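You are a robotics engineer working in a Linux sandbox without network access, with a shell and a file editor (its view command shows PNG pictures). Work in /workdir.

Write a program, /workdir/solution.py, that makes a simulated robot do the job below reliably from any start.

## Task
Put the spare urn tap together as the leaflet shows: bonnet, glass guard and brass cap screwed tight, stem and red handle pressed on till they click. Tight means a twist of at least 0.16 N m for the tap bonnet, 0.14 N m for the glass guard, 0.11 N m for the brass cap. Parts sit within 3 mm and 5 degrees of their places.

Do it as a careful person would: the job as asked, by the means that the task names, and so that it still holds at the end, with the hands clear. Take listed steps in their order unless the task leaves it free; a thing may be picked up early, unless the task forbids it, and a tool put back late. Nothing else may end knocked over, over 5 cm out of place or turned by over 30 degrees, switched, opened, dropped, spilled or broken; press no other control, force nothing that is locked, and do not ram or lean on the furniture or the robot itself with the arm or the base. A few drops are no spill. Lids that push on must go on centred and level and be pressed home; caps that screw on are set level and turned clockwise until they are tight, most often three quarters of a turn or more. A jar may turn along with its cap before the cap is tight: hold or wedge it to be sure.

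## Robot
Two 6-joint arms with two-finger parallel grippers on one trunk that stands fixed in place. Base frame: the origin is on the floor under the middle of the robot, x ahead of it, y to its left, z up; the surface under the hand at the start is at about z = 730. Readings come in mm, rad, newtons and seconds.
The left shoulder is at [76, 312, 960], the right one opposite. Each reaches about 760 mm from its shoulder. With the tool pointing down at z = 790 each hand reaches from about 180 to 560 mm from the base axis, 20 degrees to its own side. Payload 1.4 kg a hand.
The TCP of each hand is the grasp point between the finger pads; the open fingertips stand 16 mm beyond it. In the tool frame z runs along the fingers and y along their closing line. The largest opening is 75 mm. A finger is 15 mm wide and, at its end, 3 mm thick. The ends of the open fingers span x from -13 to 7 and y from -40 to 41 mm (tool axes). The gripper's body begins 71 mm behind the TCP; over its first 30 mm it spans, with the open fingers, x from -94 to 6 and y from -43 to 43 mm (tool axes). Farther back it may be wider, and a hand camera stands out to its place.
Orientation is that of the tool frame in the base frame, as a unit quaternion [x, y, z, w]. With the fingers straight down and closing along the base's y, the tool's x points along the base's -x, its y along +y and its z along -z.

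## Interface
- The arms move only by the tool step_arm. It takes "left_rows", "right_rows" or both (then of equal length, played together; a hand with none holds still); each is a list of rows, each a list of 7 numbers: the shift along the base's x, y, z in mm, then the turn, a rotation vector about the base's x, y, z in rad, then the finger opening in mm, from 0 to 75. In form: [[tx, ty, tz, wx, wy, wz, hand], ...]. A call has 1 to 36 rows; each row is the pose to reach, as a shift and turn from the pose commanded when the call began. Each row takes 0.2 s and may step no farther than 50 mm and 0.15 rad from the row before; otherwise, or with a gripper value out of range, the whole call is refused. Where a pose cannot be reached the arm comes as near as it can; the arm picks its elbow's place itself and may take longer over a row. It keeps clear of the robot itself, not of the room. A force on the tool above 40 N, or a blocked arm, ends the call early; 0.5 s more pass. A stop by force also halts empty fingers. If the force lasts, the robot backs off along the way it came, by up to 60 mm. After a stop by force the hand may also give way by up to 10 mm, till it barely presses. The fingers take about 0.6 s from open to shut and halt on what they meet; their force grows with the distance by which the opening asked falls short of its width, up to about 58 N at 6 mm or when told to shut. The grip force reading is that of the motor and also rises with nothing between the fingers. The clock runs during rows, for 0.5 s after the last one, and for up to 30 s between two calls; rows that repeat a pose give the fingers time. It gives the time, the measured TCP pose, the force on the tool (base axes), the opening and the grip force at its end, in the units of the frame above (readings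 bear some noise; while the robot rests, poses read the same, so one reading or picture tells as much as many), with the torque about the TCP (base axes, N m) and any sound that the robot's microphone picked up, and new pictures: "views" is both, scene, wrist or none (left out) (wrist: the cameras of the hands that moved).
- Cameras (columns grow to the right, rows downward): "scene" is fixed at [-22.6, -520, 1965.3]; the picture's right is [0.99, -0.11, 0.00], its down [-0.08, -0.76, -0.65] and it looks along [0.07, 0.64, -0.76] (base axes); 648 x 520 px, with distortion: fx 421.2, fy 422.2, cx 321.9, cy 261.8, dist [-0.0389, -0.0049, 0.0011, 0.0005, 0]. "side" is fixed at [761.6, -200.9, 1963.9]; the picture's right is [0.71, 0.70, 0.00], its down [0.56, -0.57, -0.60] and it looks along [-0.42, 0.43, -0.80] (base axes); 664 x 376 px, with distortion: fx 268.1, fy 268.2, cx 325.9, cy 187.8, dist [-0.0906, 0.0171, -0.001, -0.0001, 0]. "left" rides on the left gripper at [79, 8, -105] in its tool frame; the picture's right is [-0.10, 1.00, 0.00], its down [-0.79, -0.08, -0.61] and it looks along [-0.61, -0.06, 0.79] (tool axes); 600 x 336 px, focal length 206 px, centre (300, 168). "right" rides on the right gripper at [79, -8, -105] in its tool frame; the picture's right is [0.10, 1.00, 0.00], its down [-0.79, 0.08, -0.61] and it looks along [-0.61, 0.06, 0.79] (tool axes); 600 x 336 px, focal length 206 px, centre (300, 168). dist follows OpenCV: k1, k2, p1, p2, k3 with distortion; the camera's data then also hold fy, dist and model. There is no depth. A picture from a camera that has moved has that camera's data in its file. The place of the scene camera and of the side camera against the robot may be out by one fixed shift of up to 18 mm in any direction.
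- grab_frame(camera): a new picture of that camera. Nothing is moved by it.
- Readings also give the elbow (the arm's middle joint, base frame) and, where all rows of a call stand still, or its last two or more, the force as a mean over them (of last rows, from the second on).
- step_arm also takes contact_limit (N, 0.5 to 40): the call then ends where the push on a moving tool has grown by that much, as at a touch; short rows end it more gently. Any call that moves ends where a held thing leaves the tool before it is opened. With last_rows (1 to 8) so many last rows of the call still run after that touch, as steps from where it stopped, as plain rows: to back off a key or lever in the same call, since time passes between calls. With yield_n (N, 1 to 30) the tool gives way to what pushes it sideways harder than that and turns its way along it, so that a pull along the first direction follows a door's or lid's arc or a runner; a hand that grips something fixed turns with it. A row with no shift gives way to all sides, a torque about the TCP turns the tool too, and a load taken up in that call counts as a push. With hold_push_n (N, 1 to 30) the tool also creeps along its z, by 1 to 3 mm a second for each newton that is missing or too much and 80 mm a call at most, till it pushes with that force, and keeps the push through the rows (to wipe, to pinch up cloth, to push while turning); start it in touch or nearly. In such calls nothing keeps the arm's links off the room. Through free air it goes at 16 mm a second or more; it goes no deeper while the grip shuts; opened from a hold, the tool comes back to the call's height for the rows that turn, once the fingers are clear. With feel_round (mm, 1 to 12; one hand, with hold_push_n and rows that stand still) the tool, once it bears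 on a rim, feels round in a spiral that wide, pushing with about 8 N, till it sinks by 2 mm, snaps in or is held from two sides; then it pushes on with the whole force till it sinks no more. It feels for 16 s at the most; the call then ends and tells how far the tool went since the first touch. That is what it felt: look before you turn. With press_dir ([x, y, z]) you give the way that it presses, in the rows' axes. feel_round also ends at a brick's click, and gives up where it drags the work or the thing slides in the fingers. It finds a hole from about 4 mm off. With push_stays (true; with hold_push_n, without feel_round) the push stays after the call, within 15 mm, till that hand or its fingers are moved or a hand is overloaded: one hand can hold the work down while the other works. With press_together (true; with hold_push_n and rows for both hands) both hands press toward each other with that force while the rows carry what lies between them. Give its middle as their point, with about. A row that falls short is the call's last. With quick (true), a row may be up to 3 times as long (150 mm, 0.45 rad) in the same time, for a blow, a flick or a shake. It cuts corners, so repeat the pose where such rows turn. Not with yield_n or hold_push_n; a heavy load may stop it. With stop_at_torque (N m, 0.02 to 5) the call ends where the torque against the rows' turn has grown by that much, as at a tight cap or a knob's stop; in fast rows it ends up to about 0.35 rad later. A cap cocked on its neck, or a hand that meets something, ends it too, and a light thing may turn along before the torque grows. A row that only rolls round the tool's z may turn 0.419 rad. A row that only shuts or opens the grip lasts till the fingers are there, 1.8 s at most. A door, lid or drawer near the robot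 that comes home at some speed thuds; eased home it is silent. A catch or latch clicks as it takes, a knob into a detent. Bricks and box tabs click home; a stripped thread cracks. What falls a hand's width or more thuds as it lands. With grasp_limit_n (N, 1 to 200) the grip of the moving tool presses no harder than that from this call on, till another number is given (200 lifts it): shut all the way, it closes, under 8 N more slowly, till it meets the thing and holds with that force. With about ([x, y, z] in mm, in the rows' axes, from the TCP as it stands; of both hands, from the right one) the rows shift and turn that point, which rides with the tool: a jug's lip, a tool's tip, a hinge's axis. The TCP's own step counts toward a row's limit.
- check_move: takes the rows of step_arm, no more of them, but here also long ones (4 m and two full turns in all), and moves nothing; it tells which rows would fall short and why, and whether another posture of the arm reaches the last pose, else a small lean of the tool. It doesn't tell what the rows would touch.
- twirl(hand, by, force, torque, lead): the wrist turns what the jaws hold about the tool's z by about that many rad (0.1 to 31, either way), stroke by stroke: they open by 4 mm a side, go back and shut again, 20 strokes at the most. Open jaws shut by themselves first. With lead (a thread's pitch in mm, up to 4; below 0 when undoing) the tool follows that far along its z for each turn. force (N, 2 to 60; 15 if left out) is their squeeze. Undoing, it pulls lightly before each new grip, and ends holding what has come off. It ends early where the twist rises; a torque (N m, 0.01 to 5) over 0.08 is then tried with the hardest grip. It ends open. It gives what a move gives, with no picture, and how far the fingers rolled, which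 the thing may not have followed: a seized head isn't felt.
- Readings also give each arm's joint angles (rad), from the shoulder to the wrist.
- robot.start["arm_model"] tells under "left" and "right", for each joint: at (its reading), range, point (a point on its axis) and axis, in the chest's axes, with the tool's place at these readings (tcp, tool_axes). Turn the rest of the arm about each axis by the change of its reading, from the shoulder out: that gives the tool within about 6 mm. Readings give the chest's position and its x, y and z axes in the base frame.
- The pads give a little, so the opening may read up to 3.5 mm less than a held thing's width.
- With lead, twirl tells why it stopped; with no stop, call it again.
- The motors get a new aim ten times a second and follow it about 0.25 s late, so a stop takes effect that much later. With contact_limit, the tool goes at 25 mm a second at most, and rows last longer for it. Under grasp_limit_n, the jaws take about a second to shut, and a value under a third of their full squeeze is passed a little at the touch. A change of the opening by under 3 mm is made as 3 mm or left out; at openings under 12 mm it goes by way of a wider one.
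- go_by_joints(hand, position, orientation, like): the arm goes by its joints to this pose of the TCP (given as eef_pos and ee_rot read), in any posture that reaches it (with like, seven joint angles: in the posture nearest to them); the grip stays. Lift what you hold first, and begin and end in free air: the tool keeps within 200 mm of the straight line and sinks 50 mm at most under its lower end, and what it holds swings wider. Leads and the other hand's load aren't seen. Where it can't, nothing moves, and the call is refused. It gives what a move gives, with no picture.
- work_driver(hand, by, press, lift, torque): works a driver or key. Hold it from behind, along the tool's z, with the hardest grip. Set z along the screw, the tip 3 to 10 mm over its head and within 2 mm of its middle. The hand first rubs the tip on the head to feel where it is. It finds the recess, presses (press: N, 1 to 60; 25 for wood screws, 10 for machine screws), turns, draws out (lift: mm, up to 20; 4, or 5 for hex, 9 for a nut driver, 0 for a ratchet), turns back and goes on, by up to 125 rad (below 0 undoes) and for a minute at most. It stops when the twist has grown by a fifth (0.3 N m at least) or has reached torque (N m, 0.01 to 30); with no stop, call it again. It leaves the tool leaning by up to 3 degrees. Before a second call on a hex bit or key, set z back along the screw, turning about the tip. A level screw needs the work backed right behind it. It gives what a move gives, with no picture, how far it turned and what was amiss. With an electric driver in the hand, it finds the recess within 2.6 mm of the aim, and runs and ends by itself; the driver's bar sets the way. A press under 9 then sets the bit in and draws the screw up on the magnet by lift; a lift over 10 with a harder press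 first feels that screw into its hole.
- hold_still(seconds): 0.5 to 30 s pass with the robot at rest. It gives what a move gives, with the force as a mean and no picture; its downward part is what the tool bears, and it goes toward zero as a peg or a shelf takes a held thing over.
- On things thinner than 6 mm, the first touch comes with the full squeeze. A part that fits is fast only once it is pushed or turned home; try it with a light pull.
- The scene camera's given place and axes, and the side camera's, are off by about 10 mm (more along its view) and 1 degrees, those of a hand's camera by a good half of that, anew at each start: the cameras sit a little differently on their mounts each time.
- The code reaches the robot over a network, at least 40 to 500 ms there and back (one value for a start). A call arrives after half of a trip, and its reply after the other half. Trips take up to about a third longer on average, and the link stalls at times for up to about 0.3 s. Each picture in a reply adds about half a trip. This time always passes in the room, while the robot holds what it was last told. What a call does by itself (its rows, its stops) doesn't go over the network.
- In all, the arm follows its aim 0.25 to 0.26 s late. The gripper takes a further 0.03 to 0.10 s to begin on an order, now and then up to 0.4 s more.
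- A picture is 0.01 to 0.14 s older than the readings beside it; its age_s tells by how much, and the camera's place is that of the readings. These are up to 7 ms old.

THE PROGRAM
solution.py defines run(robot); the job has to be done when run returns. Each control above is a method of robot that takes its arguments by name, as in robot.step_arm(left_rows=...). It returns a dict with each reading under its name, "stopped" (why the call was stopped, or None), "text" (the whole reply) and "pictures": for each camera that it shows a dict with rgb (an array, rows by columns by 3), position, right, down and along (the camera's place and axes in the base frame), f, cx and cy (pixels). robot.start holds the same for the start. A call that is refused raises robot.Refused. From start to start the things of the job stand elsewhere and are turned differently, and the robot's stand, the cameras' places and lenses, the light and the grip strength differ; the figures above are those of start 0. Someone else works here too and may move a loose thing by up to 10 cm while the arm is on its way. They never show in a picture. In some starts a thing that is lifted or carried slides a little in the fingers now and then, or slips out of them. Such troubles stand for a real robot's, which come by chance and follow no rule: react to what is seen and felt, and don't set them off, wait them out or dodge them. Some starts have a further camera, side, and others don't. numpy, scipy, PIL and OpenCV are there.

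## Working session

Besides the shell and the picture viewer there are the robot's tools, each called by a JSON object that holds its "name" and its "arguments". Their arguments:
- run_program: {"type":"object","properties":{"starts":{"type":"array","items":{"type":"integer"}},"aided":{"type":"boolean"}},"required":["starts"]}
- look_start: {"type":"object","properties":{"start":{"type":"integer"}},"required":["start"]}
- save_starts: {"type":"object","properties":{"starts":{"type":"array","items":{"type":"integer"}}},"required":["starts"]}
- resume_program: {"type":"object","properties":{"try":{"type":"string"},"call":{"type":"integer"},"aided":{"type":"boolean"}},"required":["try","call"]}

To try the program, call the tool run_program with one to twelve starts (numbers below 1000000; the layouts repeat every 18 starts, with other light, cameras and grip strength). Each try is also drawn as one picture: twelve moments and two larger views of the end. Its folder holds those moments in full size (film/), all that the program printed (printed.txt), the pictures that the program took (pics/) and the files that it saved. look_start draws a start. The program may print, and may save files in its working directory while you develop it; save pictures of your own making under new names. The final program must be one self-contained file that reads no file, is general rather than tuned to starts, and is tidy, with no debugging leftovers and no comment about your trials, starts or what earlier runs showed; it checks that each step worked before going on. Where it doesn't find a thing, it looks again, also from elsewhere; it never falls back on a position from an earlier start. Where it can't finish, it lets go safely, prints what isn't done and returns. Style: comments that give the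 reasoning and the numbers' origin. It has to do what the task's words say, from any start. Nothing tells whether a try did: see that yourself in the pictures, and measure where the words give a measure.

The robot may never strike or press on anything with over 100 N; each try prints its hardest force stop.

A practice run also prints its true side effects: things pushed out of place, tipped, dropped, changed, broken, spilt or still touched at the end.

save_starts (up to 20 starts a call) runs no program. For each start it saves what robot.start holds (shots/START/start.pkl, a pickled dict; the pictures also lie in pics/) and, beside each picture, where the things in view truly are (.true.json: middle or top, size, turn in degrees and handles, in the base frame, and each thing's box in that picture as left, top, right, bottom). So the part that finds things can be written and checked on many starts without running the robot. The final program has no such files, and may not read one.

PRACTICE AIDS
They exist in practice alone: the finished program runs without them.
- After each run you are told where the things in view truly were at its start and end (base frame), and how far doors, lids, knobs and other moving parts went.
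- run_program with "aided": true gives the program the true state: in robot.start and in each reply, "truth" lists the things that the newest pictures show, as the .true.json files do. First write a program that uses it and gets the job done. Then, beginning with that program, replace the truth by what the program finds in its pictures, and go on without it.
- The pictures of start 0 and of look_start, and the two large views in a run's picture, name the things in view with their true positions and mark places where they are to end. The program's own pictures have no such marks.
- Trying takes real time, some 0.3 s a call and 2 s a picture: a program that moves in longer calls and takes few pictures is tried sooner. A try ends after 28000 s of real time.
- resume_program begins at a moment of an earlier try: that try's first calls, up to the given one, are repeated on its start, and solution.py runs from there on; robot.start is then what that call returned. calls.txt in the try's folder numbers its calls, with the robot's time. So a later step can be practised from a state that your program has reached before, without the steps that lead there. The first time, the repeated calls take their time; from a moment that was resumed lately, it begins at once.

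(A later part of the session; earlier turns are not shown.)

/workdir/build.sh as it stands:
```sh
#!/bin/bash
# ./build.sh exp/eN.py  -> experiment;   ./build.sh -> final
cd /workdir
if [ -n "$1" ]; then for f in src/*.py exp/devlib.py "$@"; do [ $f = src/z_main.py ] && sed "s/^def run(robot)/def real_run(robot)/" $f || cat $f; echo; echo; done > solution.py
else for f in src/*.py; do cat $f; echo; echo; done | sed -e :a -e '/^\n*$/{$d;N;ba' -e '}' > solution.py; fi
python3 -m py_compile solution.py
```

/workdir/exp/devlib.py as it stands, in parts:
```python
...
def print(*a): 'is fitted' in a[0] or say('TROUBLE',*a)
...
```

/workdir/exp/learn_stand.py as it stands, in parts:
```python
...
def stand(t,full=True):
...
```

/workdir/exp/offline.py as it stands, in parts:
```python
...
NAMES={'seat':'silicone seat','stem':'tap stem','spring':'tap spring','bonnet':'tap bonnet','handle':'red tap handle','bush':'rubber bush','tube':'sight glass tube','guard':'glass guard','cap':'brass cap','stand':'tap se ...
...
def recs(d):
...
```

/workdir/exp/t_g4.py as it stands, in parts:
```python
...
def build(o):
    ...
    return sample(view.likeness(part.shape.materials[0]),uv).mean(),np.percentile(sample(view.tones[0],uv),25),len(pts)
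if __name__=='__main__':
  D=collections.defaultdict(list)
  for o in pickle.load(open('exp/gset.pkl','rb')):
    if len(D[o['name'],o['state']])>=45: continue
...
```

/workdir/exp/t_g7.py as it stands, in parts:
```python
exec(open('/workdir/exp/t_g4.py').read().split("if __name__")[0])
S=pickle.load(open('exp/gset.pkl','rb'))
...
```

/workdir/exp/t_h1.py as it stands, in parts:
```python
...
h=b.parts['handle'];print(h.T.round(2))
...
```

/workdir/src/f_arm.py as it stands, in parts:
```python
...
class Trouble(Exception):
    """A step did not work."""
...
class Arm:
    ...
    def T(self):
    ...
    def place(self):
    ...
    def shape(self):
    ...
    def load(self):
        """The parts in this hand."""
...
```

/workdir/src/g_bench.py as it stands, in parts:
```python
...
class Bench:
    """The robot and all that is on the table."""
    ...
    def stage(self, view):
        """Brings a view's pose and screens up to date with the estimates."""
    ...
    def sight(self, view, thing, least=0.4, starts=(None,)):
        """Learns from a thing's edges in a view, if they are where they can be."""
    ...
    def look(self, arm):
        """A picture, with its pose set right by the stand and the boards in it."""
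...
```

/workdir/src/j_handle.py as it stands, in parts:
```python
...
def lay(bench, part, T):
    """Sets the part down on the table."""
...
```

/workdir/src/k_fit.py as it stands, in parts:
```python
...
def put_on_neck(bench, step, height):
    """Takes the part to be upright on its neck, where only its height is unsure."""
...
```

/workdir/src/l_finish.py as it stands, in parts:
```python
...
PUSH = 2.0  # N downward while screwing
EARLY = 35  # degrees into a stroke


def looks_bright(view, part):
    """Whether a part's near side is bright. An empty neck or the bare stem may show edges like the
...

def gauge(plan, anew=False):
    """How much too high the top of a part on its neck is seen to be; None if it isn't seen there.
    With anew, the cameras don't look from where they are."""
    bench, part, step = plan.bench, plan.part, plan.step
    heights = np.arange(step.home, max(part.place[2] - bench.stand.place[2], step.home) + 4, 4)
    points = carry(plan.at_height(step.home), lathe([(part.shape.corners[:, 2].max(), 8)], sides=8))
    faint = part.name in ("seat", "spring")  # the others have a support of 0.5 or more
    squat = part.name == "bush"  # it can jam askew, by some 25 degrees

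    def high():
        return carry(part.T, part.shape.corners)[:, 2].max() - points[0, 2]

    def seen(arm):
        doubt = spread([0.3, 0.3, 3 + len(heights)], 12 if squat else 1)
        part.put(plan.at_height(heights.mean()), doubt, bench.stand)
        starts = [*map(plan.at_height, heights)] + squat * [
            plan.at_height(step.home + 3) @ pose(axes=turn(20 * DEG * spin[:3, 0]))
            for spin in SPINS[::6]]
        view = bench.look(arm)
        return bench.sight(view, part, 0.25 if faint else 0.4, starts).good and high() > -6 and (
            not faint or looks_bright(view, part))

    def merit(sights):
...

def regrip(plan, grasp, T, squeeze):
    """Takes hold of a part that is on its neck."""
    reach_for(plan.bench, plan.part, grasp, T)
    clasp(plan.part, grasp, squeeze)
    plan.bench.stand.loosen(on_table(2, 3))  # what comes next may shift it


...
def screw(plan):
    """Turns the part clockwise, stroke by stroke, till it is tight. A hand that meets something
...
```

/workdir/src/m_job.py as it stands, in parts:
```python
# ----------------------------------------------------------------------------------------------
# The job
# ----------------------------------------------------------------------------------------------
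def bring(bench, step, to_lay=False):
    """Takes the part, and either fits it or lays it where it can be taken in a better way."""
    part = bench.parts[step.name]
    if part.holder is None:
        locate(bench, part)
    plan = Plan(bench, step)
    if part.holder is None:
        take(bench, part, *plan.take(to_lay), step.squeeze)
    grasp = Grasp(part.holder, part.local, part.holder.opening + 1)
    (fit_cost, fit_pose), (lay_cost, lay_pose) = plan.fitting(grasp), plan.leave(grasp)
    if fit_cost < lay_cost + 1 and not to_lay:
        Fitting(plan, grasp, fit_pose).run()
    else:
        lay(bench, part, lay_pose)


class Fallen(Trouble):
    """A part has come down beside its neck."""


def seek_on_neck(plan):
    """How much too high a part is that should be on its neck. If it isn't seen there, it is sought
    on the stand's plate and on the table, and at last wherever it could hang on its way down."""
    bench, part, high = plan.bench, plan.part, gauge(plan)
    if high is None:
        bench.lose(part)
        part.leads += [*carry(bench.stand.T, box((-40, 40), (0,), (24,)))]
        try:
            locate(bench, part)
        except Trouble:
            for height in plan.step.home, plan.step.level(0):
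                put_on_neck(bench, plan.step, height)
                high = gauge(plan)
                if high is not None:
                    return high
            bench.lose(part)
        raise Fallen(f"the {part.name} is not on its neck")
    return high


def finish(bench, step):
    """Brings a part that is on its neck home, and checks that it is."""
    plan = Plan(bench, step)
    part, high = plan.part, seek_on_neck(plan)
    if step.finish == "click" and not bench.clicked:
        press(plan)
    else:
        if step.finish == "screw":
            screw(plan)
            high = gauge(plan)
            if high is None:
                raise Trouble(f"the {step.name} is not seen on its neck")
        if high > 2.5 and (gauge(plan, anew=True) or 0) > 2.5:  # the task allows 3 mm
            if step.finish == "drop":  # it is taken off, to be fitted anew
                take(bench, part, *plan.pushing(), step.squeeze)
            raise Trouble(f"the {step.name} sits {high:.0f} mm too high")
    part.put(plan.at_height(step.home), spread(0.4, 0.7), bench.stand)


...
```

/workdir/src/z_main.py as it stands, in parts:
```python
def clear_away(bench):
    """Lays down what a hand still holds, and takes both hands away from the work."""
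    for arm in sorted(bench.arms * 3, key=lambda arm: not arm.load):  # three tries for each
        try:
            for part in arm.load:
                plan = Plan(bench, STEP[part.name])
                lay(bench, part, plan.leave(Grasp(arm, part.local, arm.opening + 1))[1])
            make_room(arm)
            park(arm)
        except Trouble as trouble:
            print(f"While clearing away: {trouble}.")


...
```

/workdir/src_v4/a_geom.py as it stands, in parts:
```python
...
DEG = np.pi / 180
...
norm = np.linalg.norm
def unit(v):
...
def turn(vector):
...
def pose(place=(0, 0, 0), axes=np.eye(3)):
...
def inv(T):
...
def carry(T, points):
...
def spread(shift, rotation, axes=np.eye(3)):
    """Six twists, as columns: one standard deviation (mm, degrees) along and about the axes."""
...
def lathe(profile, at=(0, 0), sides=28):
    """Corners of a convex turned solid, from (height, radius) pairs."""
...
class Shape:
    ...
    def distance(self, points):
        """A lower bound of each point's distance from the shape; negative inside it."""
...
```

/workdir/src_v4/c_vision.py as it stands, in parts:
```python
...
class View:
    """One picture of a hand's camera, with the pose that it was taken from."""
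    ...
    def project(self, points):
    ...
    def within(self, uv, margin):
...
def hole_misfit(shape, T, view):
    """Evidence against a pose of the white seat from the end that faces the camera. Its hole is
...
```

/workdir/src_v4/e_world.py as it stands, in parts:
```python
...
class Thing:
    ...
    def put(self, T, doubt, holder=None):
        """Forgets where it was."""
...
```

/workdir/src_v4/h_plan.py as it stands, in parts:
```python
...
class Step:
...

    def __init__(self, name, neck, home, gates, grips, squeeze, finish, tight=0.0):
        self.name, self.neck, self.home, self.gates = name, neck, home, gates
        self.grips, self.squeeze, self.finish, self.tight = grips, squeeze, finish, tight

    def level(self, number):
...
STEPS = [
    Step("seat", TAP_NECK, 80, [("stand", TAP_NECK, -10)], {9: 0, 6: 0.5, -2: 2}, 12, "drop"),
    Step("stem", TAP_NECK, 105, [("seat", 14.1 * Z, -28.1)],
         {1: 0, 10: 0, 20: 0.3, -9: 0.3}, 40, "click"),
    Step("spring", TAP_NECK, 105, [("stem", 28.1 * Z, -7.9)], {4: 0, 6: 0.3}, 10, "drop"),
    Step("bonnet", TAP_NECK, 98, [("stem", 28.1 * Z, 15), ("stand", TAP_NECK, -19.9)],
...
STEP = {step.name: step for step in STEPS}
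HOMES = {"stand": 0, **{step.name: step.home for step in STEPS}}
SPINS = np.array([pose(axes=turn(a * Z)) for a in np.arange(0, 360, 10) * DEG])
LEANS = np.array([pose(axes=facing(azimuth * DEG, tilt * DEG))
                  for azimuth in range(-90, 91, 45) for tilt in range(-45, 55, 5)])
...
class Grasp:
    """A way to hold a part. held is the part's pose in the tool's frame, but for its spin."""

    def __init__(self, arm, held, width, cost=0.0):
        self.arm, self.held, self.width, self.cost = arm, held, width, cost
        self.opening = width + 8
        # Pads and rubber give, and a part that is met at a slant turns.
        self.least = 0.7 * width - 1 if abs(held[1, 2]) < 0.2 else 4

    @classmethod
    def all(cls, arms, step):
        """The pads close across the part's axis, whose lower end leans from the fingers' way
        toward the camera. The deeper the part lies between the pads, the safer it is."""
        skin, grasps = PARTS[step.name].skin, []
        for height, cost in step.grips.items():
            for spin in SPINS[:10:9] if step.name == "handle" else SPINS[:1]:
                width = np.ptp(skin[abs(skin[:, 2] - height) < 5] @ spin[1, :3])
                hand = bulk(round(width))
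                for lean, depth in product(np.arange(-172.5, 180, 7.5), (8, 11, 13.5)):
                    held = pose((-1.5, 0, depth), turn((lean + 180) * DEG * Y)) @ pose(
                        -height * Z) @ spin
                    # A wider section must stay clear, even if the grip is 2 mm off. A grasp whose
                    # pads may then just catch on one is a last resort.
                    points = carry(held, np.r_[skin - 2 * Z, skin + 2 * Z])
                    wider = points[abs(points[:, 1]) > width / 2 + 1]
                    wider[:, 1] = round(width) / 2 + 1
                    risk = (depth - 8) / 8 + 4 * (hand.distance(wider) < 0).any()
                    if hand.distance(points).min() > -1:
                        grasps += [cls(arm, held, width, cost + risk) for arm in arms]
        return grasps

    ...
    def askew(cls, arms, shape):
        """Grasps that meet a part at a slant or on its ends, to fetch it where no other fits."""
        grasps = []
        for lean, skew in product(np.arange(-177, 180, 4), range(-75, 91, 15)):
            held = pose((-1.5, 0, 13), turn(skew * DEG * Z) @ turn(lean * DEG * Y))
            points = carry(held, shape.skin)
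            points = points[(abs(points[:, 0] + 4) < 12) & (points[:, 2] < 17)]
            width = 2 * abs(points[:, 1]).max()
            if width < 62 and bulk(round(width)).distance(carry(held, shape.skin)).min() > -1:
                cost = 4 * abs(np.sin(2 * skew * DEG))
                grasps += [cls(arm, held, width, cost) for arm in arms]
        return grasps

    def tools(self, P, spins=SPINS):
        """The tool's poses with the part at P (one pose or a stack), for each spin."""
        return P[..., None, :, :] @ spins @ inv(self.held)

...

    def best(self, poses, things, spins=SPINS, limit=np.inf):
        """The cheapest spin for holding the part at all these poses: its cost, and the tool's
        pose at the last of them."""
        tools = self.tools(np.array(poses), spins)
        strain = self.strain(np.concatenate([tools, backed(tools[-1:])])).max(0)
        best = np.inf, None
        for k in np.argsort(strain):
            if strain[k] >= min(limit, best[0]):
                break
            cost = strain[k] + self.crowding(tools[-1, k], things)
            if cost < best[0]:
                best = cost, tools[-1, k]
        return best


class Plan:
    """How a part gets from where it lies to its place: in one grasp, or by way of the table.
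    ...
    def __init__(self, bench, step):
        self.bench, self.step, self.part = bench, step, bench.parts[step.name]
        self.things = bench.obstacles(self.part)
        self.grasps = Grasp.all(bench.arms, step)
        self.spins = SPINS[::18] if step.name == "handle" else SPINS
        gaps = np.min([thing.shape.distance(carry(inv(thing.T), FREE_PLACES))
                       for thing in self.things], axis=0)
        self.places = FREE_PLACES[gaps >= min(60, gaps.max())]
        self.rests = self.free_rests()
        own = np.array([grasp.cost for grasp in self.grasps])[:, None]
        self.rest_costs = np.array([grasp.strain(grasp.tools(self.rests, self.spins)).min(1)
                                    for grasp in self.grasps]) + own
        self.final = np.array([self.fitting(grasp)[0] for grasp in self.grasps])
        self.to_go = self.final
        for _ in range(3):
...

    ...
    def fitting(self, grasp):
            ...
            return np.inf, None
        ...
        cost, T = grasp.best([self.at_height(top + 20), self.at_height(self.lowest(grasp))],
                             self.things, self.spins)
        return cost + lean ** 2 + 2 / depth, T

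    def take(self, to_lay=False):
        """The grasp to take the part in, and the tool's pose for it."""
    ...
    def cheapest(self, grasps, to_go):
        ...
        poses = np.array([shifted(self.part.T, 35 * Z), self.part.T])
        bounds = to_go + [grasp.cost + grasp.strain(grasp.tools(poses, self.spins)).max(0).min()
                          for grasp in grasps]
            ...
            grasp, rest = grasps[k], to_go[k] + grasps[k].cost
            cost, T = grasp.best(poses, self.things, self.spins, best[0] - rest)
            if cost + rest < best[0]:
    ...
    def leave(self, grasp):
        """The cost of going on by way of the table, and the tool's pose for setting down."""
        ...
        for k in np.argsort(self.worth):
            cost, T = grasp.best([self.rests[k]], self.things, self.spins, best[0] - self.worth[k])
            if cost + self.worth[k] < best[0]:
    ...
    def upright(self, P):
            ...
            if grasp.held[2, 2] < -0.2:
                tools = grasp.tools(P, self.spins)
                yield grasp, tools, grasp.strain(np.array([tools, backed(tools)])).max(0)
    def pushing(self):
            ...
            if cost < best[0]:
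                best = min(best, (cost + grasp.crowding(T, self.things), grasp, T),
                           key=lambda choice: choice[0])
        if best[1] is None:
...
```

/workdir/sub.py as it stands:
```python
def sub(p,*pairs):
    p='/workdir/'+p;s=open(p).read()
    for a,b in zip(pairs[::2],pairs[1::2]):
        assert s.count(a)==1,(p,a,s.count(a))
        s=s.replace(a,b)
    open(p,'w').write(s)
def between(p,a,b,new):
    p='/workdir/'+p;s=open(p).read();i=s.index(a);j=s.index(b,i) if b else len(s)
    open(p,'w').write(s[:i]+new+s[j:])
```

```bash
cd /workdir; grep -n "def hole_misfit" -A22 src/c_vision.py; cat > exp/t_g8.py <<'EOF'
exec(open('/workdir/exp/t_g4.py').read().split("if __name__")[0])
S=[o for o in pickle.load(open('exp/gset.pkl','rb')) if o['name']=='seat' and o['state']!='off']
for e in recs('044_start9014'):
    if 94<e['n']<197 and 'stand' in e['things']:
        st=e['things']['stand'][0];c=carry(st,[0,-34.9,90]);v=View({**e['pic'],'rgb':cv2.imread(e['file'])[...,::-1]},e['T'])
        if norm(c-e['T'][:3,3])<240 and v.within(v.project(c),25) and (c-e['T'][:3,3])@e['T'][:3,2]>40:
            S.append(dict(d='044_start9014',n=e['n'],name='seat',state='cocked',file=e['file'],pic=e['pic'],T=e['T'],hands=e['hands'],stand=st,on={},truth=e['truth'][NAMES['seat']]))
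go_to_see=lambda arm,*a: arm.side=='left'
class P:
    at_height=Plan.at_height
for o in S:
    b,v=build(o);p=P();p.bench,p.step,p.part=b,STEP[o['name']],b.parts[o['name']];b.look=lambda arm:b.stage(v)
    put_on_neck(b,p.step,p.step.home+2);h=gauge(p,anew=True)
    print(o['state'],o['d'],o['n'],h and round(h,1),'hole %.2f'%hole_misfit(p.part.shape,p.part.T,v),'down %.2f'%unit(p.part.place-v.T[:3,3])[2],round(norm(p.part.place-v.T[:3,3])))
EOF
export OMP_NUM_THREADS=1; python3 exp/t_g8.py
```

```text
325:def hole_misfit(shape, T, view):
326-    """Evidence against a pose of the white seat from the end that faces the camera. Its hole is
327-    darker than the rim by a quarter or more; its closed end is no darker in the middle."""
328-    (z, radius), toward = shape.mouths[0], T[:3, 2] @ unit(view.T[:3, 3] - T[:3, 3])
329-    centres = box(range(-2, 3), range(-2, 3), np.sign(toward) * z + np.array([-1.5, 0, 1.5]))
330-    middle, rim = (sample(view.tones[0], view.project(carry(T, centres[:, None] + lathe(
331-        [(0, r)], sides=8)))) + 0.01 for r in (0.4 * radius, radius + 2.3))
332-    darker = np.log(np.sort(rim)[:, 1] / middle.mean(1)).max()
333-    shown = view.open_to(carry(T, centres[::6]), shape).all() * ramp(abs(toward), 0.2, 0.5)
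334-    return 5 * np.clip(0.12 - darker, -0.2, 0.2) * np.sign(toward) * shown
on 026_start12 98 -0.9 hole -1.00 down -0.59 169
on 026_start14 99 -1.1 hole -0.14 down -0.24 163
on 026_start16 100 -1.2 hole -1.00 down -0.83 184
on 026_start17 114 -1.3 hole -1.00 down -0.68 190
on 026_start7 144 -1.3 hole -1.00 down -0.59 161
on 027_start20 133 -4.2 hole 0.54 down -0.36 172
on 027_start21 94 -1.5 hole -1.00 down -0.68 183
on 027_start27 99 -1.0 hole -1.00 down -0.59 177
on 027_start28 99 -2.8 hole -1.00 down -0.64 182
on 027_start29 103 -0.5 hole -0.75 down -0.43 226
on 027_start30 97 -1.3 hole -1.00 down -0.59 185
on 028_start36 100 -0.6 hole -1.00 down -0.68 173
on 028_start37 105 -0.3 hole -1.00 down -0.60 192
on 028_start40 108 -0.0 hole -1.00 down -0.98 199
on 028_start41 103 -0.3 hole -1.00 down -0.81 201
on 028_start42 96 -1.2 hole -1.00 down -0.70 187
on 028_start51 108 -0.3 hole -0.44 down -0.44 186
on 032_start45 98 -0.8 hole -1.00 down -0.56 190
on 032_start46 103 -4.1 hole -1.00 down -0.62 177
on 032_start48 104 -0.9 hole -0.58 down -0.63 177
on 032_start52 100 -1.5 hole -1.00 down -0.81 185
cocked 043_start9000 77 9.3 hole -1.00 down -0.64 161
cocked 043_start9000 79 -2.9 hole 0.97 down -0.60 162
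on 043_start9000 122 -2.0 hole -1.00 down -0.76 183
on 043_start9000 1070 -0.4 hole -1.00 down -0.55 176
on 043_start9000 1170 -1.1 hole -1.00 down -0.66 219
on 043_start9000 1205 -0.8 hole -1.00 down -0.74 237
on 043_start9000 1299 -0.2 hole -0.88 down -0.46 213
on 043_start9000 1624 -1.3 hole -1.00 down -0.70 206
on 043_start9007 115 -0.7 hole -1.00 down -0.58 160
on 043_start9008 214 -1.4 hole -1.00 down -0.72 186
on 043_start9008 998 -0.8 hole -0.99 down -0.50 199
on 043_start9013 76 -1.5 hole -1.00 down -0.81 175
on 043_start9016 516 -3.9 hole 0.24 down -0.32 154
cocked 044_start9014 95 None hole 0.39 down -0.33 144
cocked 044_start9014 97 None hole 0.97 down -0.58 155
cocked 044_start9014 100 3.6 hole 0.94 down -0.55 157
cocked 044_start9014 102 4.9 hole 1.00 down -0.54 152
cocked 044_start9014 105 None hole 0.92 down -0.57 162
cocked 044_start9014 137 None hole 0.21 down -0.28 131
cocked 044_start9014 142 2.4 hole 0.80 down -0.72 181
cocked 044_start9014 145 None hole 0.23 down -0.27 139
cocked 044_start9014 147 None hole 0.44 down -0.49 123
cocked 044_start9014 149 None hole 0.86 down -0.47 90
cocked 044_start9014 151 None hole 0.21 down -0.33 221
cocked 044_start9014 152 None hole 0.25 down -0.33 221
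cocked 044_start9014 154 4.7 hole 0.97 down -0.56 155
cocked 044_start9014 157 3.0 hole -0.35 down -0.55 156
cocked 044_start9014 160 3.4 hole 0.95 down -0.56 153
cocked 044_start9014 163 4.8 hole 1.00 down -0.73 181
cocked 044_start9014 165 1.4 hole 1.00 down -0.68 163
cocked 044_start9014 168 4.6 hole 1.00 down -0.66 155
cocked 044_start9014 173 3.4 hole 1.00 down -0.73 180
cocked 044_start9014 175 5.1 hole 0.82 down -0.56 155
cocked 044_start9014 177 3.9 hole 1.00 down -0.75 183
cocked 044_start9014 179 None hole 1.00 down -0.70 165
cocked 044_start9014 185 None hole 0.71 down -0.64 151
cocked 044_start9014 196 -0.7 hole 1.00 down -0.78 195
```

```bash
cd /workdir; cat > /tmp/e2.py <<'EOF'
from sub import *
sub('src/l_finish.py',
'''EARLY = 35  # degrees into a stroke
''','''EARLY = 35  # degrees into a stroke
JAMS = {"bush": (3, 20), "seat": (15, 50)}  # these can hang so much too high, so many degrees askew
''',
'''    squat = part.name == "bush"  # it can jam askew, by some 25 degrees
''','''    rise, lean = JAMS.get(part.name, (0, 0))
    starts = [*map(plan.at_height, heights)] + [
        plan.at_height(step.home + rise) @ pose(axes=turn(lean * DEG * spin[:3, 0]))
        for spin in SPINS[::4] if lean]
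''',
'''        doubt = spread([0.3, 0.3, 3 + len(heights)], 12 if squat else 1)
        part.put(plan.at_height(heights.mean()), doubt, bench.stand)
        starts = [*map(plan.at_height, heights)] + squat * [
            plan.at_height(step.home + 3) @ pose(axes=turn(20 * DEG * spin[:3, 0]))
            for spin in SPINS[::6]]
        view = bench.look(arm)
        return bench.sight(view, part, 0.25 if faint else 0.4, starts).good and high() > -6 and (
            not faint or looks_bright(view, part))
''','''        doubt = spread(np.array([0.3, 0.3, 3 + len(heights)]) + rise / 10, 1 + lean / 2)
        part.put(plan.at_height(heights.mean()), doubt, bench.stand)
        view = bench.look(arm)
        return (bench.sight(view, part, 0.25 if faint else 0.4, starts).good and high() > -6
                and (not faint or looks_bright(view, part))
                and (part.name != "seat" or hole_misfit(part.shape, part.T, view) <= 0))
''')
EOF
python3 /tmp/e2.py; sed -i "s/,round(norm(p.part.place-v.T\[:3,3\])))/,round(norm(p.part.place-v.T[:3,3])),'tilt',round(angle(p.part.T[:3,2],Z)\/DEG),o['truth']['tilt'])/" exp/t_g8.py;  export OMP_NUM_THREADS=1; python3 exp/t_g8.py
```

```text
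on 026_start12 98 0.5 hole -1.00 down -0.59 168 tilt 5 0
on 026_start14 99 1.8 hole -0.00 down -0.24 162 tilt 10 0
on 026_start16 100 -0.9 hole -1.00 down -0.83 184 tilt 1 0
on 026_start17 114 -0.9 hole -1.00 down -0.68 189 tilt 1 0
on 026_start7 144 -1.7 hole -1.00 down -0.58 162 tilt 1 0
on 027_start20 133 1.9 hole -0.32 down -0.34 171 tilt 8 0
on 027_start21 94 2.6 hole -1.00 down -0.67 182 tilt 19 0
on 027_start27 99 -0.5 hole -1.00 down -0.59 177 tilt 2 0
on 027_start28 99 -2.2 hole -1.00 down -0.65 182 tilt 1 0
on 027_start29 103 -0.2 hole -0.68 down -0.43 227 tilt 2 0
on 027_start30 97 -0.9 hole -1.00 down -0.59 185 tilt 1 0
on 028_start36 100 2.0 hole -1.00 down -0.68 173 tilt 15 0
on 028_start37 105 0.2 hole -1.00 down -0.60 192 tilt 3 0
on 028_start40 108 1.6 hole -1.00 down -0.98 198 tilt 2 0
on 028_start41 103 -0.3 hole -1.00 down -0.81 202 tilt 1 0
on 028_start42 96 -0.9 hole -1.00 down -0.70 187 tilt 1 0
on 028_start51 108 -0.2 hole -0.44 down -0.44 186 tilt 0 0
on 032_start45 98 1.0 hole -0.40 down -0.56 190 tilt 17 0
on 032_start46 103 -0.5 hole -1.00 down -0.61 175 tilt 2 0
on 032_start48 104 0.4 hole -0.72 down -0.63 176 tilt 3 0
on 032_start52 100 -0.3 hole -1.00 down -0.81 184 tilt 2 0
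cocked 043_start9000 77 13.2 hole -1.00 down -0.63 160 tilt 20 22
cocked 043_start9000 79 13.9 hole -1.00 down -0.54 153 tilt 20 22
on 043_start9000 122 -1.6 hole -1.00 down -0.76 183 tilt 1 0
on 043_start9000 1070 -0.5 hole -1.00 down -0.55 176 tilt 1 0
on 043_start9000 1170 -0.2 hole -1.00 down -0.66 218 tilt 3 0
on 043_start9000 1205 -0.5 hole -1.00 down -0.74 237 tilt 2 0
on 043_start9000 1299 2.9 hole -0.00 down -0.46 213 tilt 44 0
on 043_start9000 1624 0.1 hole -1.00 down -0.70 205 tilt 5 0
on 043_start9007 115 0.4 hole -1.00 down -0.58 160 tilt 6 0
on 043_start9008 214 -1.1 hole -1.00 down -0.72 186 tilt 2 0
on 043_start9008 998 -0.6 hole -1.00 down -0.50 199 tilt 1 0
on 043_start9013 76 -0.9 hole -1.00 down -0.81 175 tilt 0 0
on 043_start9016 516 -0.5 hole -0.30 down -0.30 153 tilt 1 0
cocked 044_start9014 95 None hole 0.44 down -0.26 141 tilt 53 56
cocked 044_start9014 97 15.9 hole -1.00 down -0.53 149 tilt 56 56
cocked 044_start9014 100 None hole 1.00 down -0.51 153 tilt 58 56
cocked 044_start9014 102 16.0 hole -1.00 down -0.50 148 tilt 57 56
cocked 044_start9014 105 16.8 hole 0.00 down -0.51 155 tilt 56 56
cocked 044_start9014 137 16.2 hole 0.00 down -0.19 128 tilt 57 56
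cocked 044_start9014 142 None hole 0.97 down -0.72 178 tilt 18 56
cocked 044_start9014 145 None hole 1.00 down -0.19 137 tilt 46 56
cocked 044_start9014 147 16.6 hole 0.00 down -0.40 118 tilt 57 56
cocked 044_start9014 149 None hole 1.00 down -0.35 83 tilt 47 56
cocked 044_start9014 151 17.2 hole 0.00 down -0.26 216 tilt 47 56
cocked 044_start9014 152 16.5 hole 0.00 down -0.26 217 tilt 48 56
cocked 044_start9014 154 15.9 hole -0.05 down -0.52 150 tilt 60 56
cocked 044_start9014 157 15.1 hole -1.00 down -0.50 151 tilt 57 56
cocked 044_start9014 160 15.1 hole -0.64 down -0.52 149 tilt 55 56
cocked 044_start9014 163 None hole 0.68 down -0.71 176 tilt 40 56
cocked 044_start9014 165 None hole 1.00 down -0.68 163 tilt 10 56
cocked 044_start9014 168 None hole 1.00 down -0.65 154 tilt 15 78
cocked 044_start9014 173 None hole 1.00 down -0.70 174 tilt 34 63
cocked 044_start9014 175 15.7 hole -0.99 down -0.52 149 tilt 62 63
cocked 044_start9014 177 None hole 1.00 down -0.74 182 tilt 24 63
cocked 044_start9014 179 16.3 hole -1.00 down -0.66 156 tilt 58 63
cocked 044_start9014 185 15.9 hole -1.00 down -0.60 144 tilt 49 52
cocked 044_start9014 196 None hole 1.00 down -0.78 194 tilt 18 36
```

```bash
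cd /workdir; python3 - <<'EOF'
s=open('src/l_finish.py').read()
a=s.index('def gauge(');b=s.index('def regrip(')
s=s[:a]+'''def shows(plan, view, heights, rise, lean):
    """Whether a view shows the part on its neck: upright at one of these heights, or else jammed
    so many mm too high and so many degrees askew."""
    bench, part, home = plan.bench, plan.part, plan.step.home
    doubt = spread(np.array([0.3, 0.3, 3 + len(heights)]) + rise / 10, 1 + lean / 2)
    part.put(plan.at_height(heights.mean()), doubt, bench.stand)
    starts = [*map(plan.at_height, heights)] + [
        plan.at_height(home + rise) @ pose(axes=turn(lean * DEG * spin[:3, 0]))
        for spin in SPINS[::4] if lean]
    faint = part.name in ("seat", "spring")  # the others have a support of 0.5 or more
    return (bench.sight(view, part, 0.25 if faint else 0.4, starts).good
            and part.local[2, 3] > home - 6 and (not faint or looks_bright(view, part))
            and (part.name != "seat" or hole_misfit(part.shape, part.T, view) <= 0))


def gauge(plan, anew=False):
    """How much too high the top of a part on its neck is seen to be; None if it isn't seen there.
    With anew, the cameras don't look from where they are."""
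    bench, part, step = plan.bench, plan.part, plan.step
    heights = np.arange(step.home, max(part.place[2] - bench.stand.place[2], step.home) + 4, 4)
    points = carry(plan.at_height(step.home), lathe([(part.shape.corners[:, 2].max(), 8)], sides=8))
    # The squat bush looks much the same upright and jammed; the seat can also lie on the rim.
    ways = {"bush": [(3, 20)], "seat": [(0, 0), (15, 50)]}.get(part.name, [(0, 0)])

    def seen(arm):
        view = bench.look(arm)
        return any(shows(plan, view, heights, *way) for way in ways)

    def merit(sights):
        return np.exp(-((sights[:, 2] + 0.55) / 0.3) ** 2)  # some 35 degrees down

    arms = sorted(bench.arms, key=lambda arm: norm(arm.camera.place - part.place))
    near = [arm for arm in arms if norm(arm.camera.place - part.place) < 240 and not anew]
    if any(map(seen, near)) or any(
            go_to_see(arm, points, merit, bench.parts.values()) and seen(arm) for arm in arms):
        return carry(part.T, part.shape.corners)[:, 2].max() - points[0, 2]
    return None


'''+s[b:]
s=s.replace('''JAMS = {"bush": (3, 20), "seat": (15, 50)}  # these can hang so much too high, so many degrees askew
''','')
open('src/l_finish.py','w').write(s)
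from sub import *
sub('src/m_job.py',
'''            screw(plan)
            high = gauge(plan)
            if high is None:
                raise Trouble(f"the {step.name} is not seen on its neck")
        if high > 2.5 and (gauge(plan, anew=True) or 0) > 2.5:  # the task allows 3 mm
''','''            screw(plan)
            high = gauge(plan)
        if high is None or high > HIGH:
            high = gauge(plan, anew=True)
        if high is None:
            raise Trouble(f"the {step.name} is not seen on its neck")
        if high > HIGH:
''',
'''def bring(bench, step, to_lay=False):
''','''HIGH = 2.5  # mm that a part may be seen above its home; the task allows 3


class Fallen(Trouble):
    """A part has come down beside its neck."""


def bring(bench, step, to_lay=False):
''',
'''class Fallen(Trouble):
    """A part has come down beside its neck."""


def seek_on_neck''','''def seek_on_neck''',
'''    grasp = Grasp(part.holder, part.local, part.holder.opening + 1)
''','''    grasp = Grasp.of(part)
''')
sub('src/z_main.py','''                plan = Plan(bench, STEP[part.name])
                lay(bench, part, plan.leave(Grasp(arm, part.local, arm.opening + 1))[1])
''','''                lay(bench, part, Plan(bench, STEP[part.name]).leave(Grasp.of(part))[1])
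''')
sub('src/h_plan.py',
'''# ----------------------------------------------------------------------------------------------
class Step:''','''# ----------------------------------------------------------------------------------------------
SPINS = np.array([pose(axes=turn(a * Z)) for a in np.arange(0, 360, 10) * DEG])


class Step:''',
'''finish, tight

    def level''','''finish, tight
        self.spins = SPINS[::18] if name == "handle" else SPINS  # in which it looks the same

    def level''',
'''HOMES = {"stand": 0, **{step.name: step.home for step in STEPS}}
SPINS = np.array([pose(axes=turn(a * Z)) for a in np.arange(0, 360, 10) * DEG])
''','''HOMES = {"stand": 0, **{step.name: step.home for step in STEPS}}
''',
'''but for its spin."""

    def __init__(self, arm, held, width, cost=0.0):
        self.arm, self.held, self.width, self.cost = arm, held, width, cost
''','''but for its spins."""

    def __init__(self, arm, held, width, spins, cost=0.0):
        self.arm, self.held, self.width, self.spins, self.cost = arm, held, width, spins, cost
''',
'''    @classmethod
    def all(cls''','''    @classmethod
    def of(cls, part):
        """The grasp in which a part is held now."""
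        return cls(part.holder, part.local, part.holder.opening + 1, STEP[part.name].spins)

    @classmethod
    def all(cls''',
'''cls(arm, held, width, cost + risk)''','''cls(arm, held, width, step.spins, cost + risk)''',
'''        grasps = []
        for lean, skew in product(np.arange(-177, 180, 4), range(-75, 91, 15)):
            held = pose((-1.5, 0, 13), turn(skew * DEG * Z) @ turn(lean * DEG * Y))
            points = carry(held, shape.skin)
''','''        grasps, skin = [], np.r_[shape.skin, carry(SPINS[9], shape.skin)]  # for any spin
        for lean, skew in product(np.arange(-177, 180, 4), range(-75, 91, 15)):
            held = pose((-1.5, 0, 13), turn(skew * DEG * Z) @ turn(lean * DEG * Y))
            points = carry(held, skin)
''',
'''distance(carry(held, shape.skin)).min() > -1:''','''distance(carry(held, skin)).min() > -1:''',
'''cls(arm, held, width, cost) for''','''cls(arm, held, width, SPINS, cost) for''',
'''    def tools(self, P, spins=SPINS):''','''    def tools(self, P):''',
'''@ spins @ inv(self.held)''','''@ self.spins @ inv(self.held)''',
'''    def best(self, poses, things, spins=SPINS, limit=np.inf):''','''    def best(self, poses, things, limit=np.inf):''',
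'''self.tools(np.array(poses), spins)''','''self.tools(np.array(poses))''',
'''        self.spins = SPINS[::18] if step.name == "handle" else SPINS
''','',
'''grasp.tools(self.rests, self.spins)''','''grasp.tools(self.rests)''',
'''                             self.things, self.spins)
''','''                             self.things)
''',
'''grasp.tools(poses, self.spins)''','''grasp.tools(poses)''',
'''self.things, self.spins, best[0] - rest''','''self.things, best[0] - rest''',
'''self.things, self.spins, best[0] - self.worth[k]''','''self.things, best[0] - self.worth[k]''',
'''grasp.tools(P, self.spins)''','''grasp.tools(P)''')
EOF
grep -n "spins\|Grasp(" src/*.py; sed -n '1,/^h=b.parts/p' exp/t_h1.py > exp/t_h2.py; cat >> exp/t_h2.py <<'EOF'
import time;t=time.time()
p=Plan(b,STEP['handle']);g,T=p.take();print(g.arm.side,g.held.round(2),g.width,g.least,T.round(2),time.time()-t)
held=inv(T)@h.T;print(held.round(2))
EOF
export OMP_NUM_THREADS=1; python3 exp/t_h2.py | tail -14; python3 exp/t_g8.py | awk '{print $1,$4}' | sort | awk '{a[$1]=a[$1]" "$2}END{for(k in a)print k,a[k]}'
```

```text
src/h_plan.py:18:        self.spins = SPINS[::18] if name == "handle" else SPINS  # in which it looks the same
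src/h_plan.py:56:    """A way to hold a part. held is the part's pose in the tool's frame, but for its spins."""
src/h_plan.py:58:    def __init__(self, arm, held, width, spins, cost=0.0):
src/h_plan.py:59:        self.arm, self.held, self.width, self.spins, self.cost = arm, held, width, spins, cost
src/h_plan.py:67:        return cls(part.holder, part.local, part.holder.opening + 1, STEP[part.name].spins)
src/h_plan.py:88:                        grasps += [cls(arm, held, width, step.spins, cost + risk) for arm in arms]
src/h_plan.py:107:        return P[..., None, :, :] @ self.spins @ inv(self.held)
src/l_finish.py:85:    """The handle spins freely with the stem, so the work beside it may have turned it. A light
 [ -0.29  -0.09  -0.95 273.34]
 [ -0.02   1.    -0.09 744.41]
 [  0.     0.     0.     1.  ]]
left [[ 0.   -1.   -0.   -1.5 ]
 [ 0.02  0.   -1.    0.  ]
 [ 1.    0.    0.02 13.  ]
 [ 0.    0.    0.    1.  ]] 55.97300641667437 4 [[ -0.73   0.3    0.61 576.42]
 [  0.28   0.95  -0.13 275.45]
 [ -0.62   0.08  -0.78 753.61]
 [  0.     0.     0.     1.  ]] 14.851231098175049
[[-0.77 -0.64 -0.   -1.5 ]
 [ 0.01 -0.01 -1.   -0.  ]
 [ 0.64 -0.77  0.02 13.  ]
 [ 0.    0.    0.    1.  ]]
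on  -0.0 -0.2 -0.3 -0.3 -0.3 -0.4 -0.5 -0.5 -0.6 -0.7 -0.8 -0.8 -0.8 -0.9 -0.9 -1.0 -1.1 -1.1 -1.2 -1.2 -1.3 -1.3 -1.3 -1.3 -1.4 -1.5 -1.5 -1.5 -2.0 -2.8 -4.1 3.2
cocked  13.9 15.1 15.6 15.7 15.9 15.9 15.9 16.2 16.3 16.6 16.6 16.8 17.3 3.0 9.3 None None None None None None None None None None None
```

```bash
cd /workdir; export OMP_NUM_THREADS=1; python3 exp/t_g7.py 2; ./build.sh; cp solution.py final_v5.py; rm -rf src_v5; cp -r src src_v5; awk 'length>100' solution.py; python3 -m pyflakes solution.py 2>&1 | head; sed -n 1,40p solution.py; cat src/m_job.py | sed -n 1,75p
```

```text
('bonnet', 'off') 26 seen 0 []
('bonnet', 'on') 42 seen 42 [-1.3 -1.1 -0.6  0.1  0.7]
('bush', 'cocked') 19 seen 18 [1.9 2.9 5.5 8.8 9.5]
('bush', 'off') 70 seen 0 []
('bush', 'on') 22 seen 22 [-1.3 -1.2 -0.6 -0.   0. ]
('cap', 'off') 39 seen 0 []
('cap', 'on') 40 seen 40 [-1.5 -1.2 -0.2  0.5  0.9]
('guard', 'off') 25 seen 0 []
('guard', 'on') 39 seen 39 [-7.3 -1.5 -0.3  0.7  0.9]
('handle', 'off') 42 seen 0 []
('handle', 'on') 70 seen 69 [-1.5 -1.1 -0.3  0.6  6.6]
('seat', 'cocked') 2 seen 2 [ 9.3 13.9]
('seat', 'off') 67 seen 10 [-4.9 -4.4  0.3 17.6 19.4]
('seat', 'on') 32 seen 32 [-4.1 -2.4 -1.  -0.1  3.2]
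('spring', 'off') 33 seen 0 []
('spring', 'on') 26 seen 26 [-2.2 -1.6 -0.4  0.7  3.4]
('stem', 'off') 39 seen 0 []
('stem', 'on') 33 seen 33 [-2.1 -1.3 -0.5  0.1  1.4]
('tube', 'off') 24 seen 0 []
('tube', 'on') 25 seen 25 [-1.6 -0.9 -0.1  1.   1.7]
python3.13: No module named pyflakes
"""Puts the spare urn tap together, in the order of its leaflet.

The arms' readings are too far off for fits of half a millimetre, so all is steered by the hand
cameras: the known shapes of stand, boards and parts are fitted to the edges in the pictures, and a
Kalman filter estimates their poses together with the errors of the arms. Each part is found,
taken (by way of the table if it has to be turned), lowered onto its neck while the other hand's
camera watches from the side, and then pressed till it clicks or turned till it is tight.
"""
import os

os.environ.setdefault("OMP_NUM_THREADS", "1")  # the arrays are small; threads only slow them

from contextlib import suppress
from copy import copy
from functools import cached_property, lru_cache
from itertools import islice, product, takewhile

import cv2
import numpy as np
from scipy.linalg import block_diag
from scipy.spatial import ConvexHull
from scipy.spatial.transform import Rotation

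# ----------------------------------------------------------------------------------------------
# Geometry. Lengths are in mm. A pose is a 4x4 matrix; a twist is a shift and a rotation vector
# in base axes, about the origin of the pose that it moves.
# ----------------------------------------------------------------------------------------------
DEG = np.pi / 180
X, Y, Z = np.eye(3)
norm = np.linalg.norm


def unit(v):
    return v / max(norm(v), 1e-12)


def turn(vector):
    return cv2.Rodrigues(np.asarray(vector, float))[0]


# ----------------------------------------------------------------------------------------------
# The job
# ----------------------------------------------------------------------------------------------
HIGH = 2.5  # mm that a part may be seen above its home; the task allows 3


class Fallen(Trouble):
    """A part has come down beside its neck."""


def bring(bench, step, to_lay=False):
    """Takes the part, and either fits it or lays it where it can be taken in a better way."""
    part = bench.parts[step.name]
    if part.holder is None:
        locate(bench, part)
    plan = Plan(bench, step)
    if part.holder is None:
        take(bench, part, *plan.take(to_lay), step.squeeze)
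    grasp = Grasp.of(part)
    (fit_cost, fit_pose), (lay_cost, lay_pose) = plan.fitting(grasp), plan.leave(grasp)
    if fit_cost < lay_cost + 1 and not to_lay:
        Fitting(plan, grasp, fit_pose).run()
    else:
        lay(bench, part, lay_pose)


def seek_on_neck(plan):
    """How much too high a part is that should be on its neck. If it isn't seen there, it is sought
    on the stand's plate and on the table, and at last wherever it could hang on its way down."""
    bench, part, high = plan.bench, plan.part, gauge(plan)
    if high is None:
        bench.lose(part)
        part.leads += [*carry(bench.stand.T, box((-40, 40), (0,), (24,)))]
        try:
            locate(bench, part)
        except Trouble:
            for height in plan.step.home, plan.step.level(0):
                put_on_neck(bench, plan.step, height)
                high = gauge(plan)
                if high is not None:
                    return high
            bench.lose(part)
        raise Fallen(f"the {part.name} is not on its neck")
    return high


def finish(bench, step):
    """Brings a part that is on its neck home, and checks that it is."""
    plan = Plan(bench, step)
    part, high = plan.part, seek_on_neck(plan)
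    if step.finish == "click" and not bench.clicked:
        press(plan)
    else:
        if step.finish == "screw":
            screw(plan)
            high = gauge(plan)
        if high is None or high > HIGH:
            high = gauge(plan, anew=True)
        if high is None:
            raise Trouble(f"the {step.name} is not seen on its neck")
        if high > HIGH:
            if step.finish == "drop":  # it is taken off, to be fitted anew
                take(bench, part, *plan.pushing(), step.squeeze)
            raise Trouble(f"the {step.name} sits {high:.0f} mm too high")
    part.put(plan.at_height(step.home), spread(0.4, 0.7), bench.stand)


def put_aside(bench, step):
    """Moves a part off its board. The light board gives a little whenever a part is taken from
    it, and that is enough to set the guard rolling over its edge and off the table."""
    part = bench.parts[step.name]
    for _ in range(4):
        try:
            if part.holder is None and part.known and all(
                    board.shape.distance(carry(inv(board.T) @ part.T, part.shape.corners)).min() > 6
```

```bash
cd /workdir; sed -e "s/ and o\['state'\]!='off'//" -e '/^for o in S:/,$d' exp/t_g8.py > exp/t_g9.py; cat >> exp/t_g9.py <<'EOF'
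D=collections.defaultdict(list);L=[]
_s=Bench.sight
def s(self,*a): f=_s(self,*a);L.append(f.support);return f
Bench.sight=s
for o in S:
    b,v=build(o);p=P();p.bench,p.step,p.part=b,STEP[o['name']],b.parts[o['name']];b.look=lambda arm:b.stage(v)
    if shows(p,v,np.array([80,84]),15,50): D[o['state']].append((round(float(L[-1]),2),round(float(p.part.local[2,3]-80))))
for k in D: print(k,sorted(D[k]))
EOF
export OMP_NUM_THREADS=1; python3 exp/t_g9.py
```

```text
off [(0.27, 13), (0.28, 12), (0.31, -4), (0.31, 1), (0.31, 16), (0.32, 2), (0.33, -5), (0.34, 1), (0.41, 12), (0.43, -6), (0.43, -5), (0.43, -5)]
on [(0.33, -1), (0.33, 1), (0.45, -1), (0.5, -1), (0.5, 0), (0.51, -1), (0.51, -1), (0.52, -1), (0.62, 0), (0.64, -1), (0.64, 0), (0.68, -1), (0.69, 0), (0.7, 0), (0.71, -2), (0.71, -1), (0.71, 0), (0.79, -2), (0.81, 0), (0.82, 1), (0.89, -1), (0.93, -1), (0.93, -1), (0.94, -1), (0.95, -1), (0.95, -1), (0.96, 0), (0.96, 0), (0.96, 0), (0.97, -2), (0.98, -1), (0.98, -1)]
cocked [(0.45, 14), (0.47, 13), (0.51, 14), (0.52, 14), (0.54, 13), (0.56, 13), (0.58, 14), (0.61, 14), (0.65, 13), (0.67, 14), (0.71, 14), (0.74, 13), (0.79, 14), (0.86, 11), (0.9, 10)]
```

```bash
cd /workdir; python3 - <<'EOF'
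from sub import *
sub('src/l_finish.py',
'''EARLY = 35  # degrees into a stroke
''','''EARLY = 35  # degrees into a stroke
# How a part may sit on its neck: by how many mm too high and how many degrees askew, and the least
# support that proves it. The seat can lie on the rim, and the squat bush can jam. Little shows of
# the seat and the spring; the others sit upright with a support of 0.5 or more.
SITTINGS = {"seat": [(0, 0, 0.25), (15, 50, 0.5)], "spring": [(0, 0, 0.25)], "bush": [(3, 20, 0.4)]}
''',
'''def shows(plan, view, heights, rise, lean):
    """Whether a view shows the part on its neck: upright at one of these heights, or else jammed
    so many mm too high and so many degrees askew."""
''','''def shows(plan, view, heights, rise, lean, least):
    """Whether a view shows the part on its neck, upright at one of these heights or else askew."""
''',
'''    faint = part.name in ("seat", "spring")  # the others have a support of 0.5 or more
    return (bench.sight(view, part, 0.25 if faint else 0.4, starts).good
            and part.local[2, 3] > home - 6 and (not faint or looks_bright(view, part))
''','''    return (bench.sight(view, part, least, starts).good and part.local[2, 3] > home - 6
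            and (part.name not in ("seat", "spring") or looks_bright(view, part))
''',
'''    # The squat bush looks much the same upright and jammed; the seat can also lie on the rim.
    ways = {"bush": [(3, 20)], "seat": [(0, 0), (15, 50)]}.get(part.name, [(0, 0)])
''','',
'''        return any(shows(plan, view, heights, *way) for way in ways)
''','''        return any(shows(plan, view, heights, *sitting)
                   for sitting in SITTINGS.get(part.name, [(0, 0, 0.4)]))
''')
EOF
export OMP_NUM_THREADS=1; python3 exp/t_g7.py 2; ./build.sh; cp solution.py final_v5.py; rm -rf src_v5; cp -r src src_v5; awk 'length>100' solution.py; python3 - <<'EOF'
import ast,builtins
t=ast.parse(open('/workdir/solution.py').read())
defs={n.name for n in ast.walk(t) if isinstance(n,(ast.FunctionDef,ast.ClassDef))}
stores={n.id for n in ast.walk(t) if isinstance(n,ast.Name) and not isinstance(n.ctx,ast.Load)}|{a.arg for n in ast.walk(t) if isinstance(n,ast.arguments) for a in n.args+n.kwonlyargs+[x for x in(n.vararg,n.kwarg) if x]}
imps={(a.asname or a.name) for n in ast.walk(t) if isinstance(n,(ast.Import,ast.ImportFrom)) for a in n.names}|{h.name for h in ast.walk(t) if isinstance(h,ast.ExceptHandler) and h.name}
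loads={n.id for n in ast.walk(t) if isinstance(n,ast.Name) and isinstance(n.ctx,ast.Load)};attrs={n.attr for n in ast.walk(t) if isinstance(n,ast.Attribute)}
print('undefined',loads-defs-stores-imps-set(dir(builtins)));print('unused',(defs|imps|stores)-loads-attrs)
EOF
```

```text
('bonnet', 'off') 26 seen 0 []
('bonnet', 'on') 42 seen 42 [-1.3 -1.1 -0.6  0.1  0.7]
('bush', 'cocked') 19 seen 18 [1.9 2.9 5.5 8.8 9.5]
('bush', 'off') 70 seen 0 []
('bush', 'on') 22 seen 22 [-1.3 -1.2 -0.6 -0.   0. ]
('cap', 'off') 39 seen 0 []
('cap', 'on') 40 seen 40 [-1.5 -1.2 -0.2  0.5  0.9]
('guard', 'off') 25 seen 0 []
('guard', 'on') 39 seen 39 [-7.3 -1.5 -0.3  0.7  0.9]
('handle', 'off') 42 seen 0 []
('handle', 'on') 70 seen 69 [-1.5 -1.1 -0.3  0.6  6.6]
('seat', 'cocked') 2 seen 2 [ 9.3 13.9]
('seat', 'off') 67 seen 0 []
('seat', 'on') 32 seen 31 [-4.1 -2.4 -1.  -0.2 -0. ]
('spring', 'off') 33 seen 0 []
('spring', 'on') 26 seen 26 [-2.2 -1.6 -0.4  0.7  3.4]
('stem', 'off') 39 seen 0 []
('stem', 'on') 33 seen 33 [-2.1 -1.3 -0.5  0.1  1.4]
('tube', 'off') 24 seen 0 []
('tube', 'on') 25 seen 25 [-1.6 -0.9 -0.1  1.   1.7]
undefined set()
unused {'__init__', '_'}
```

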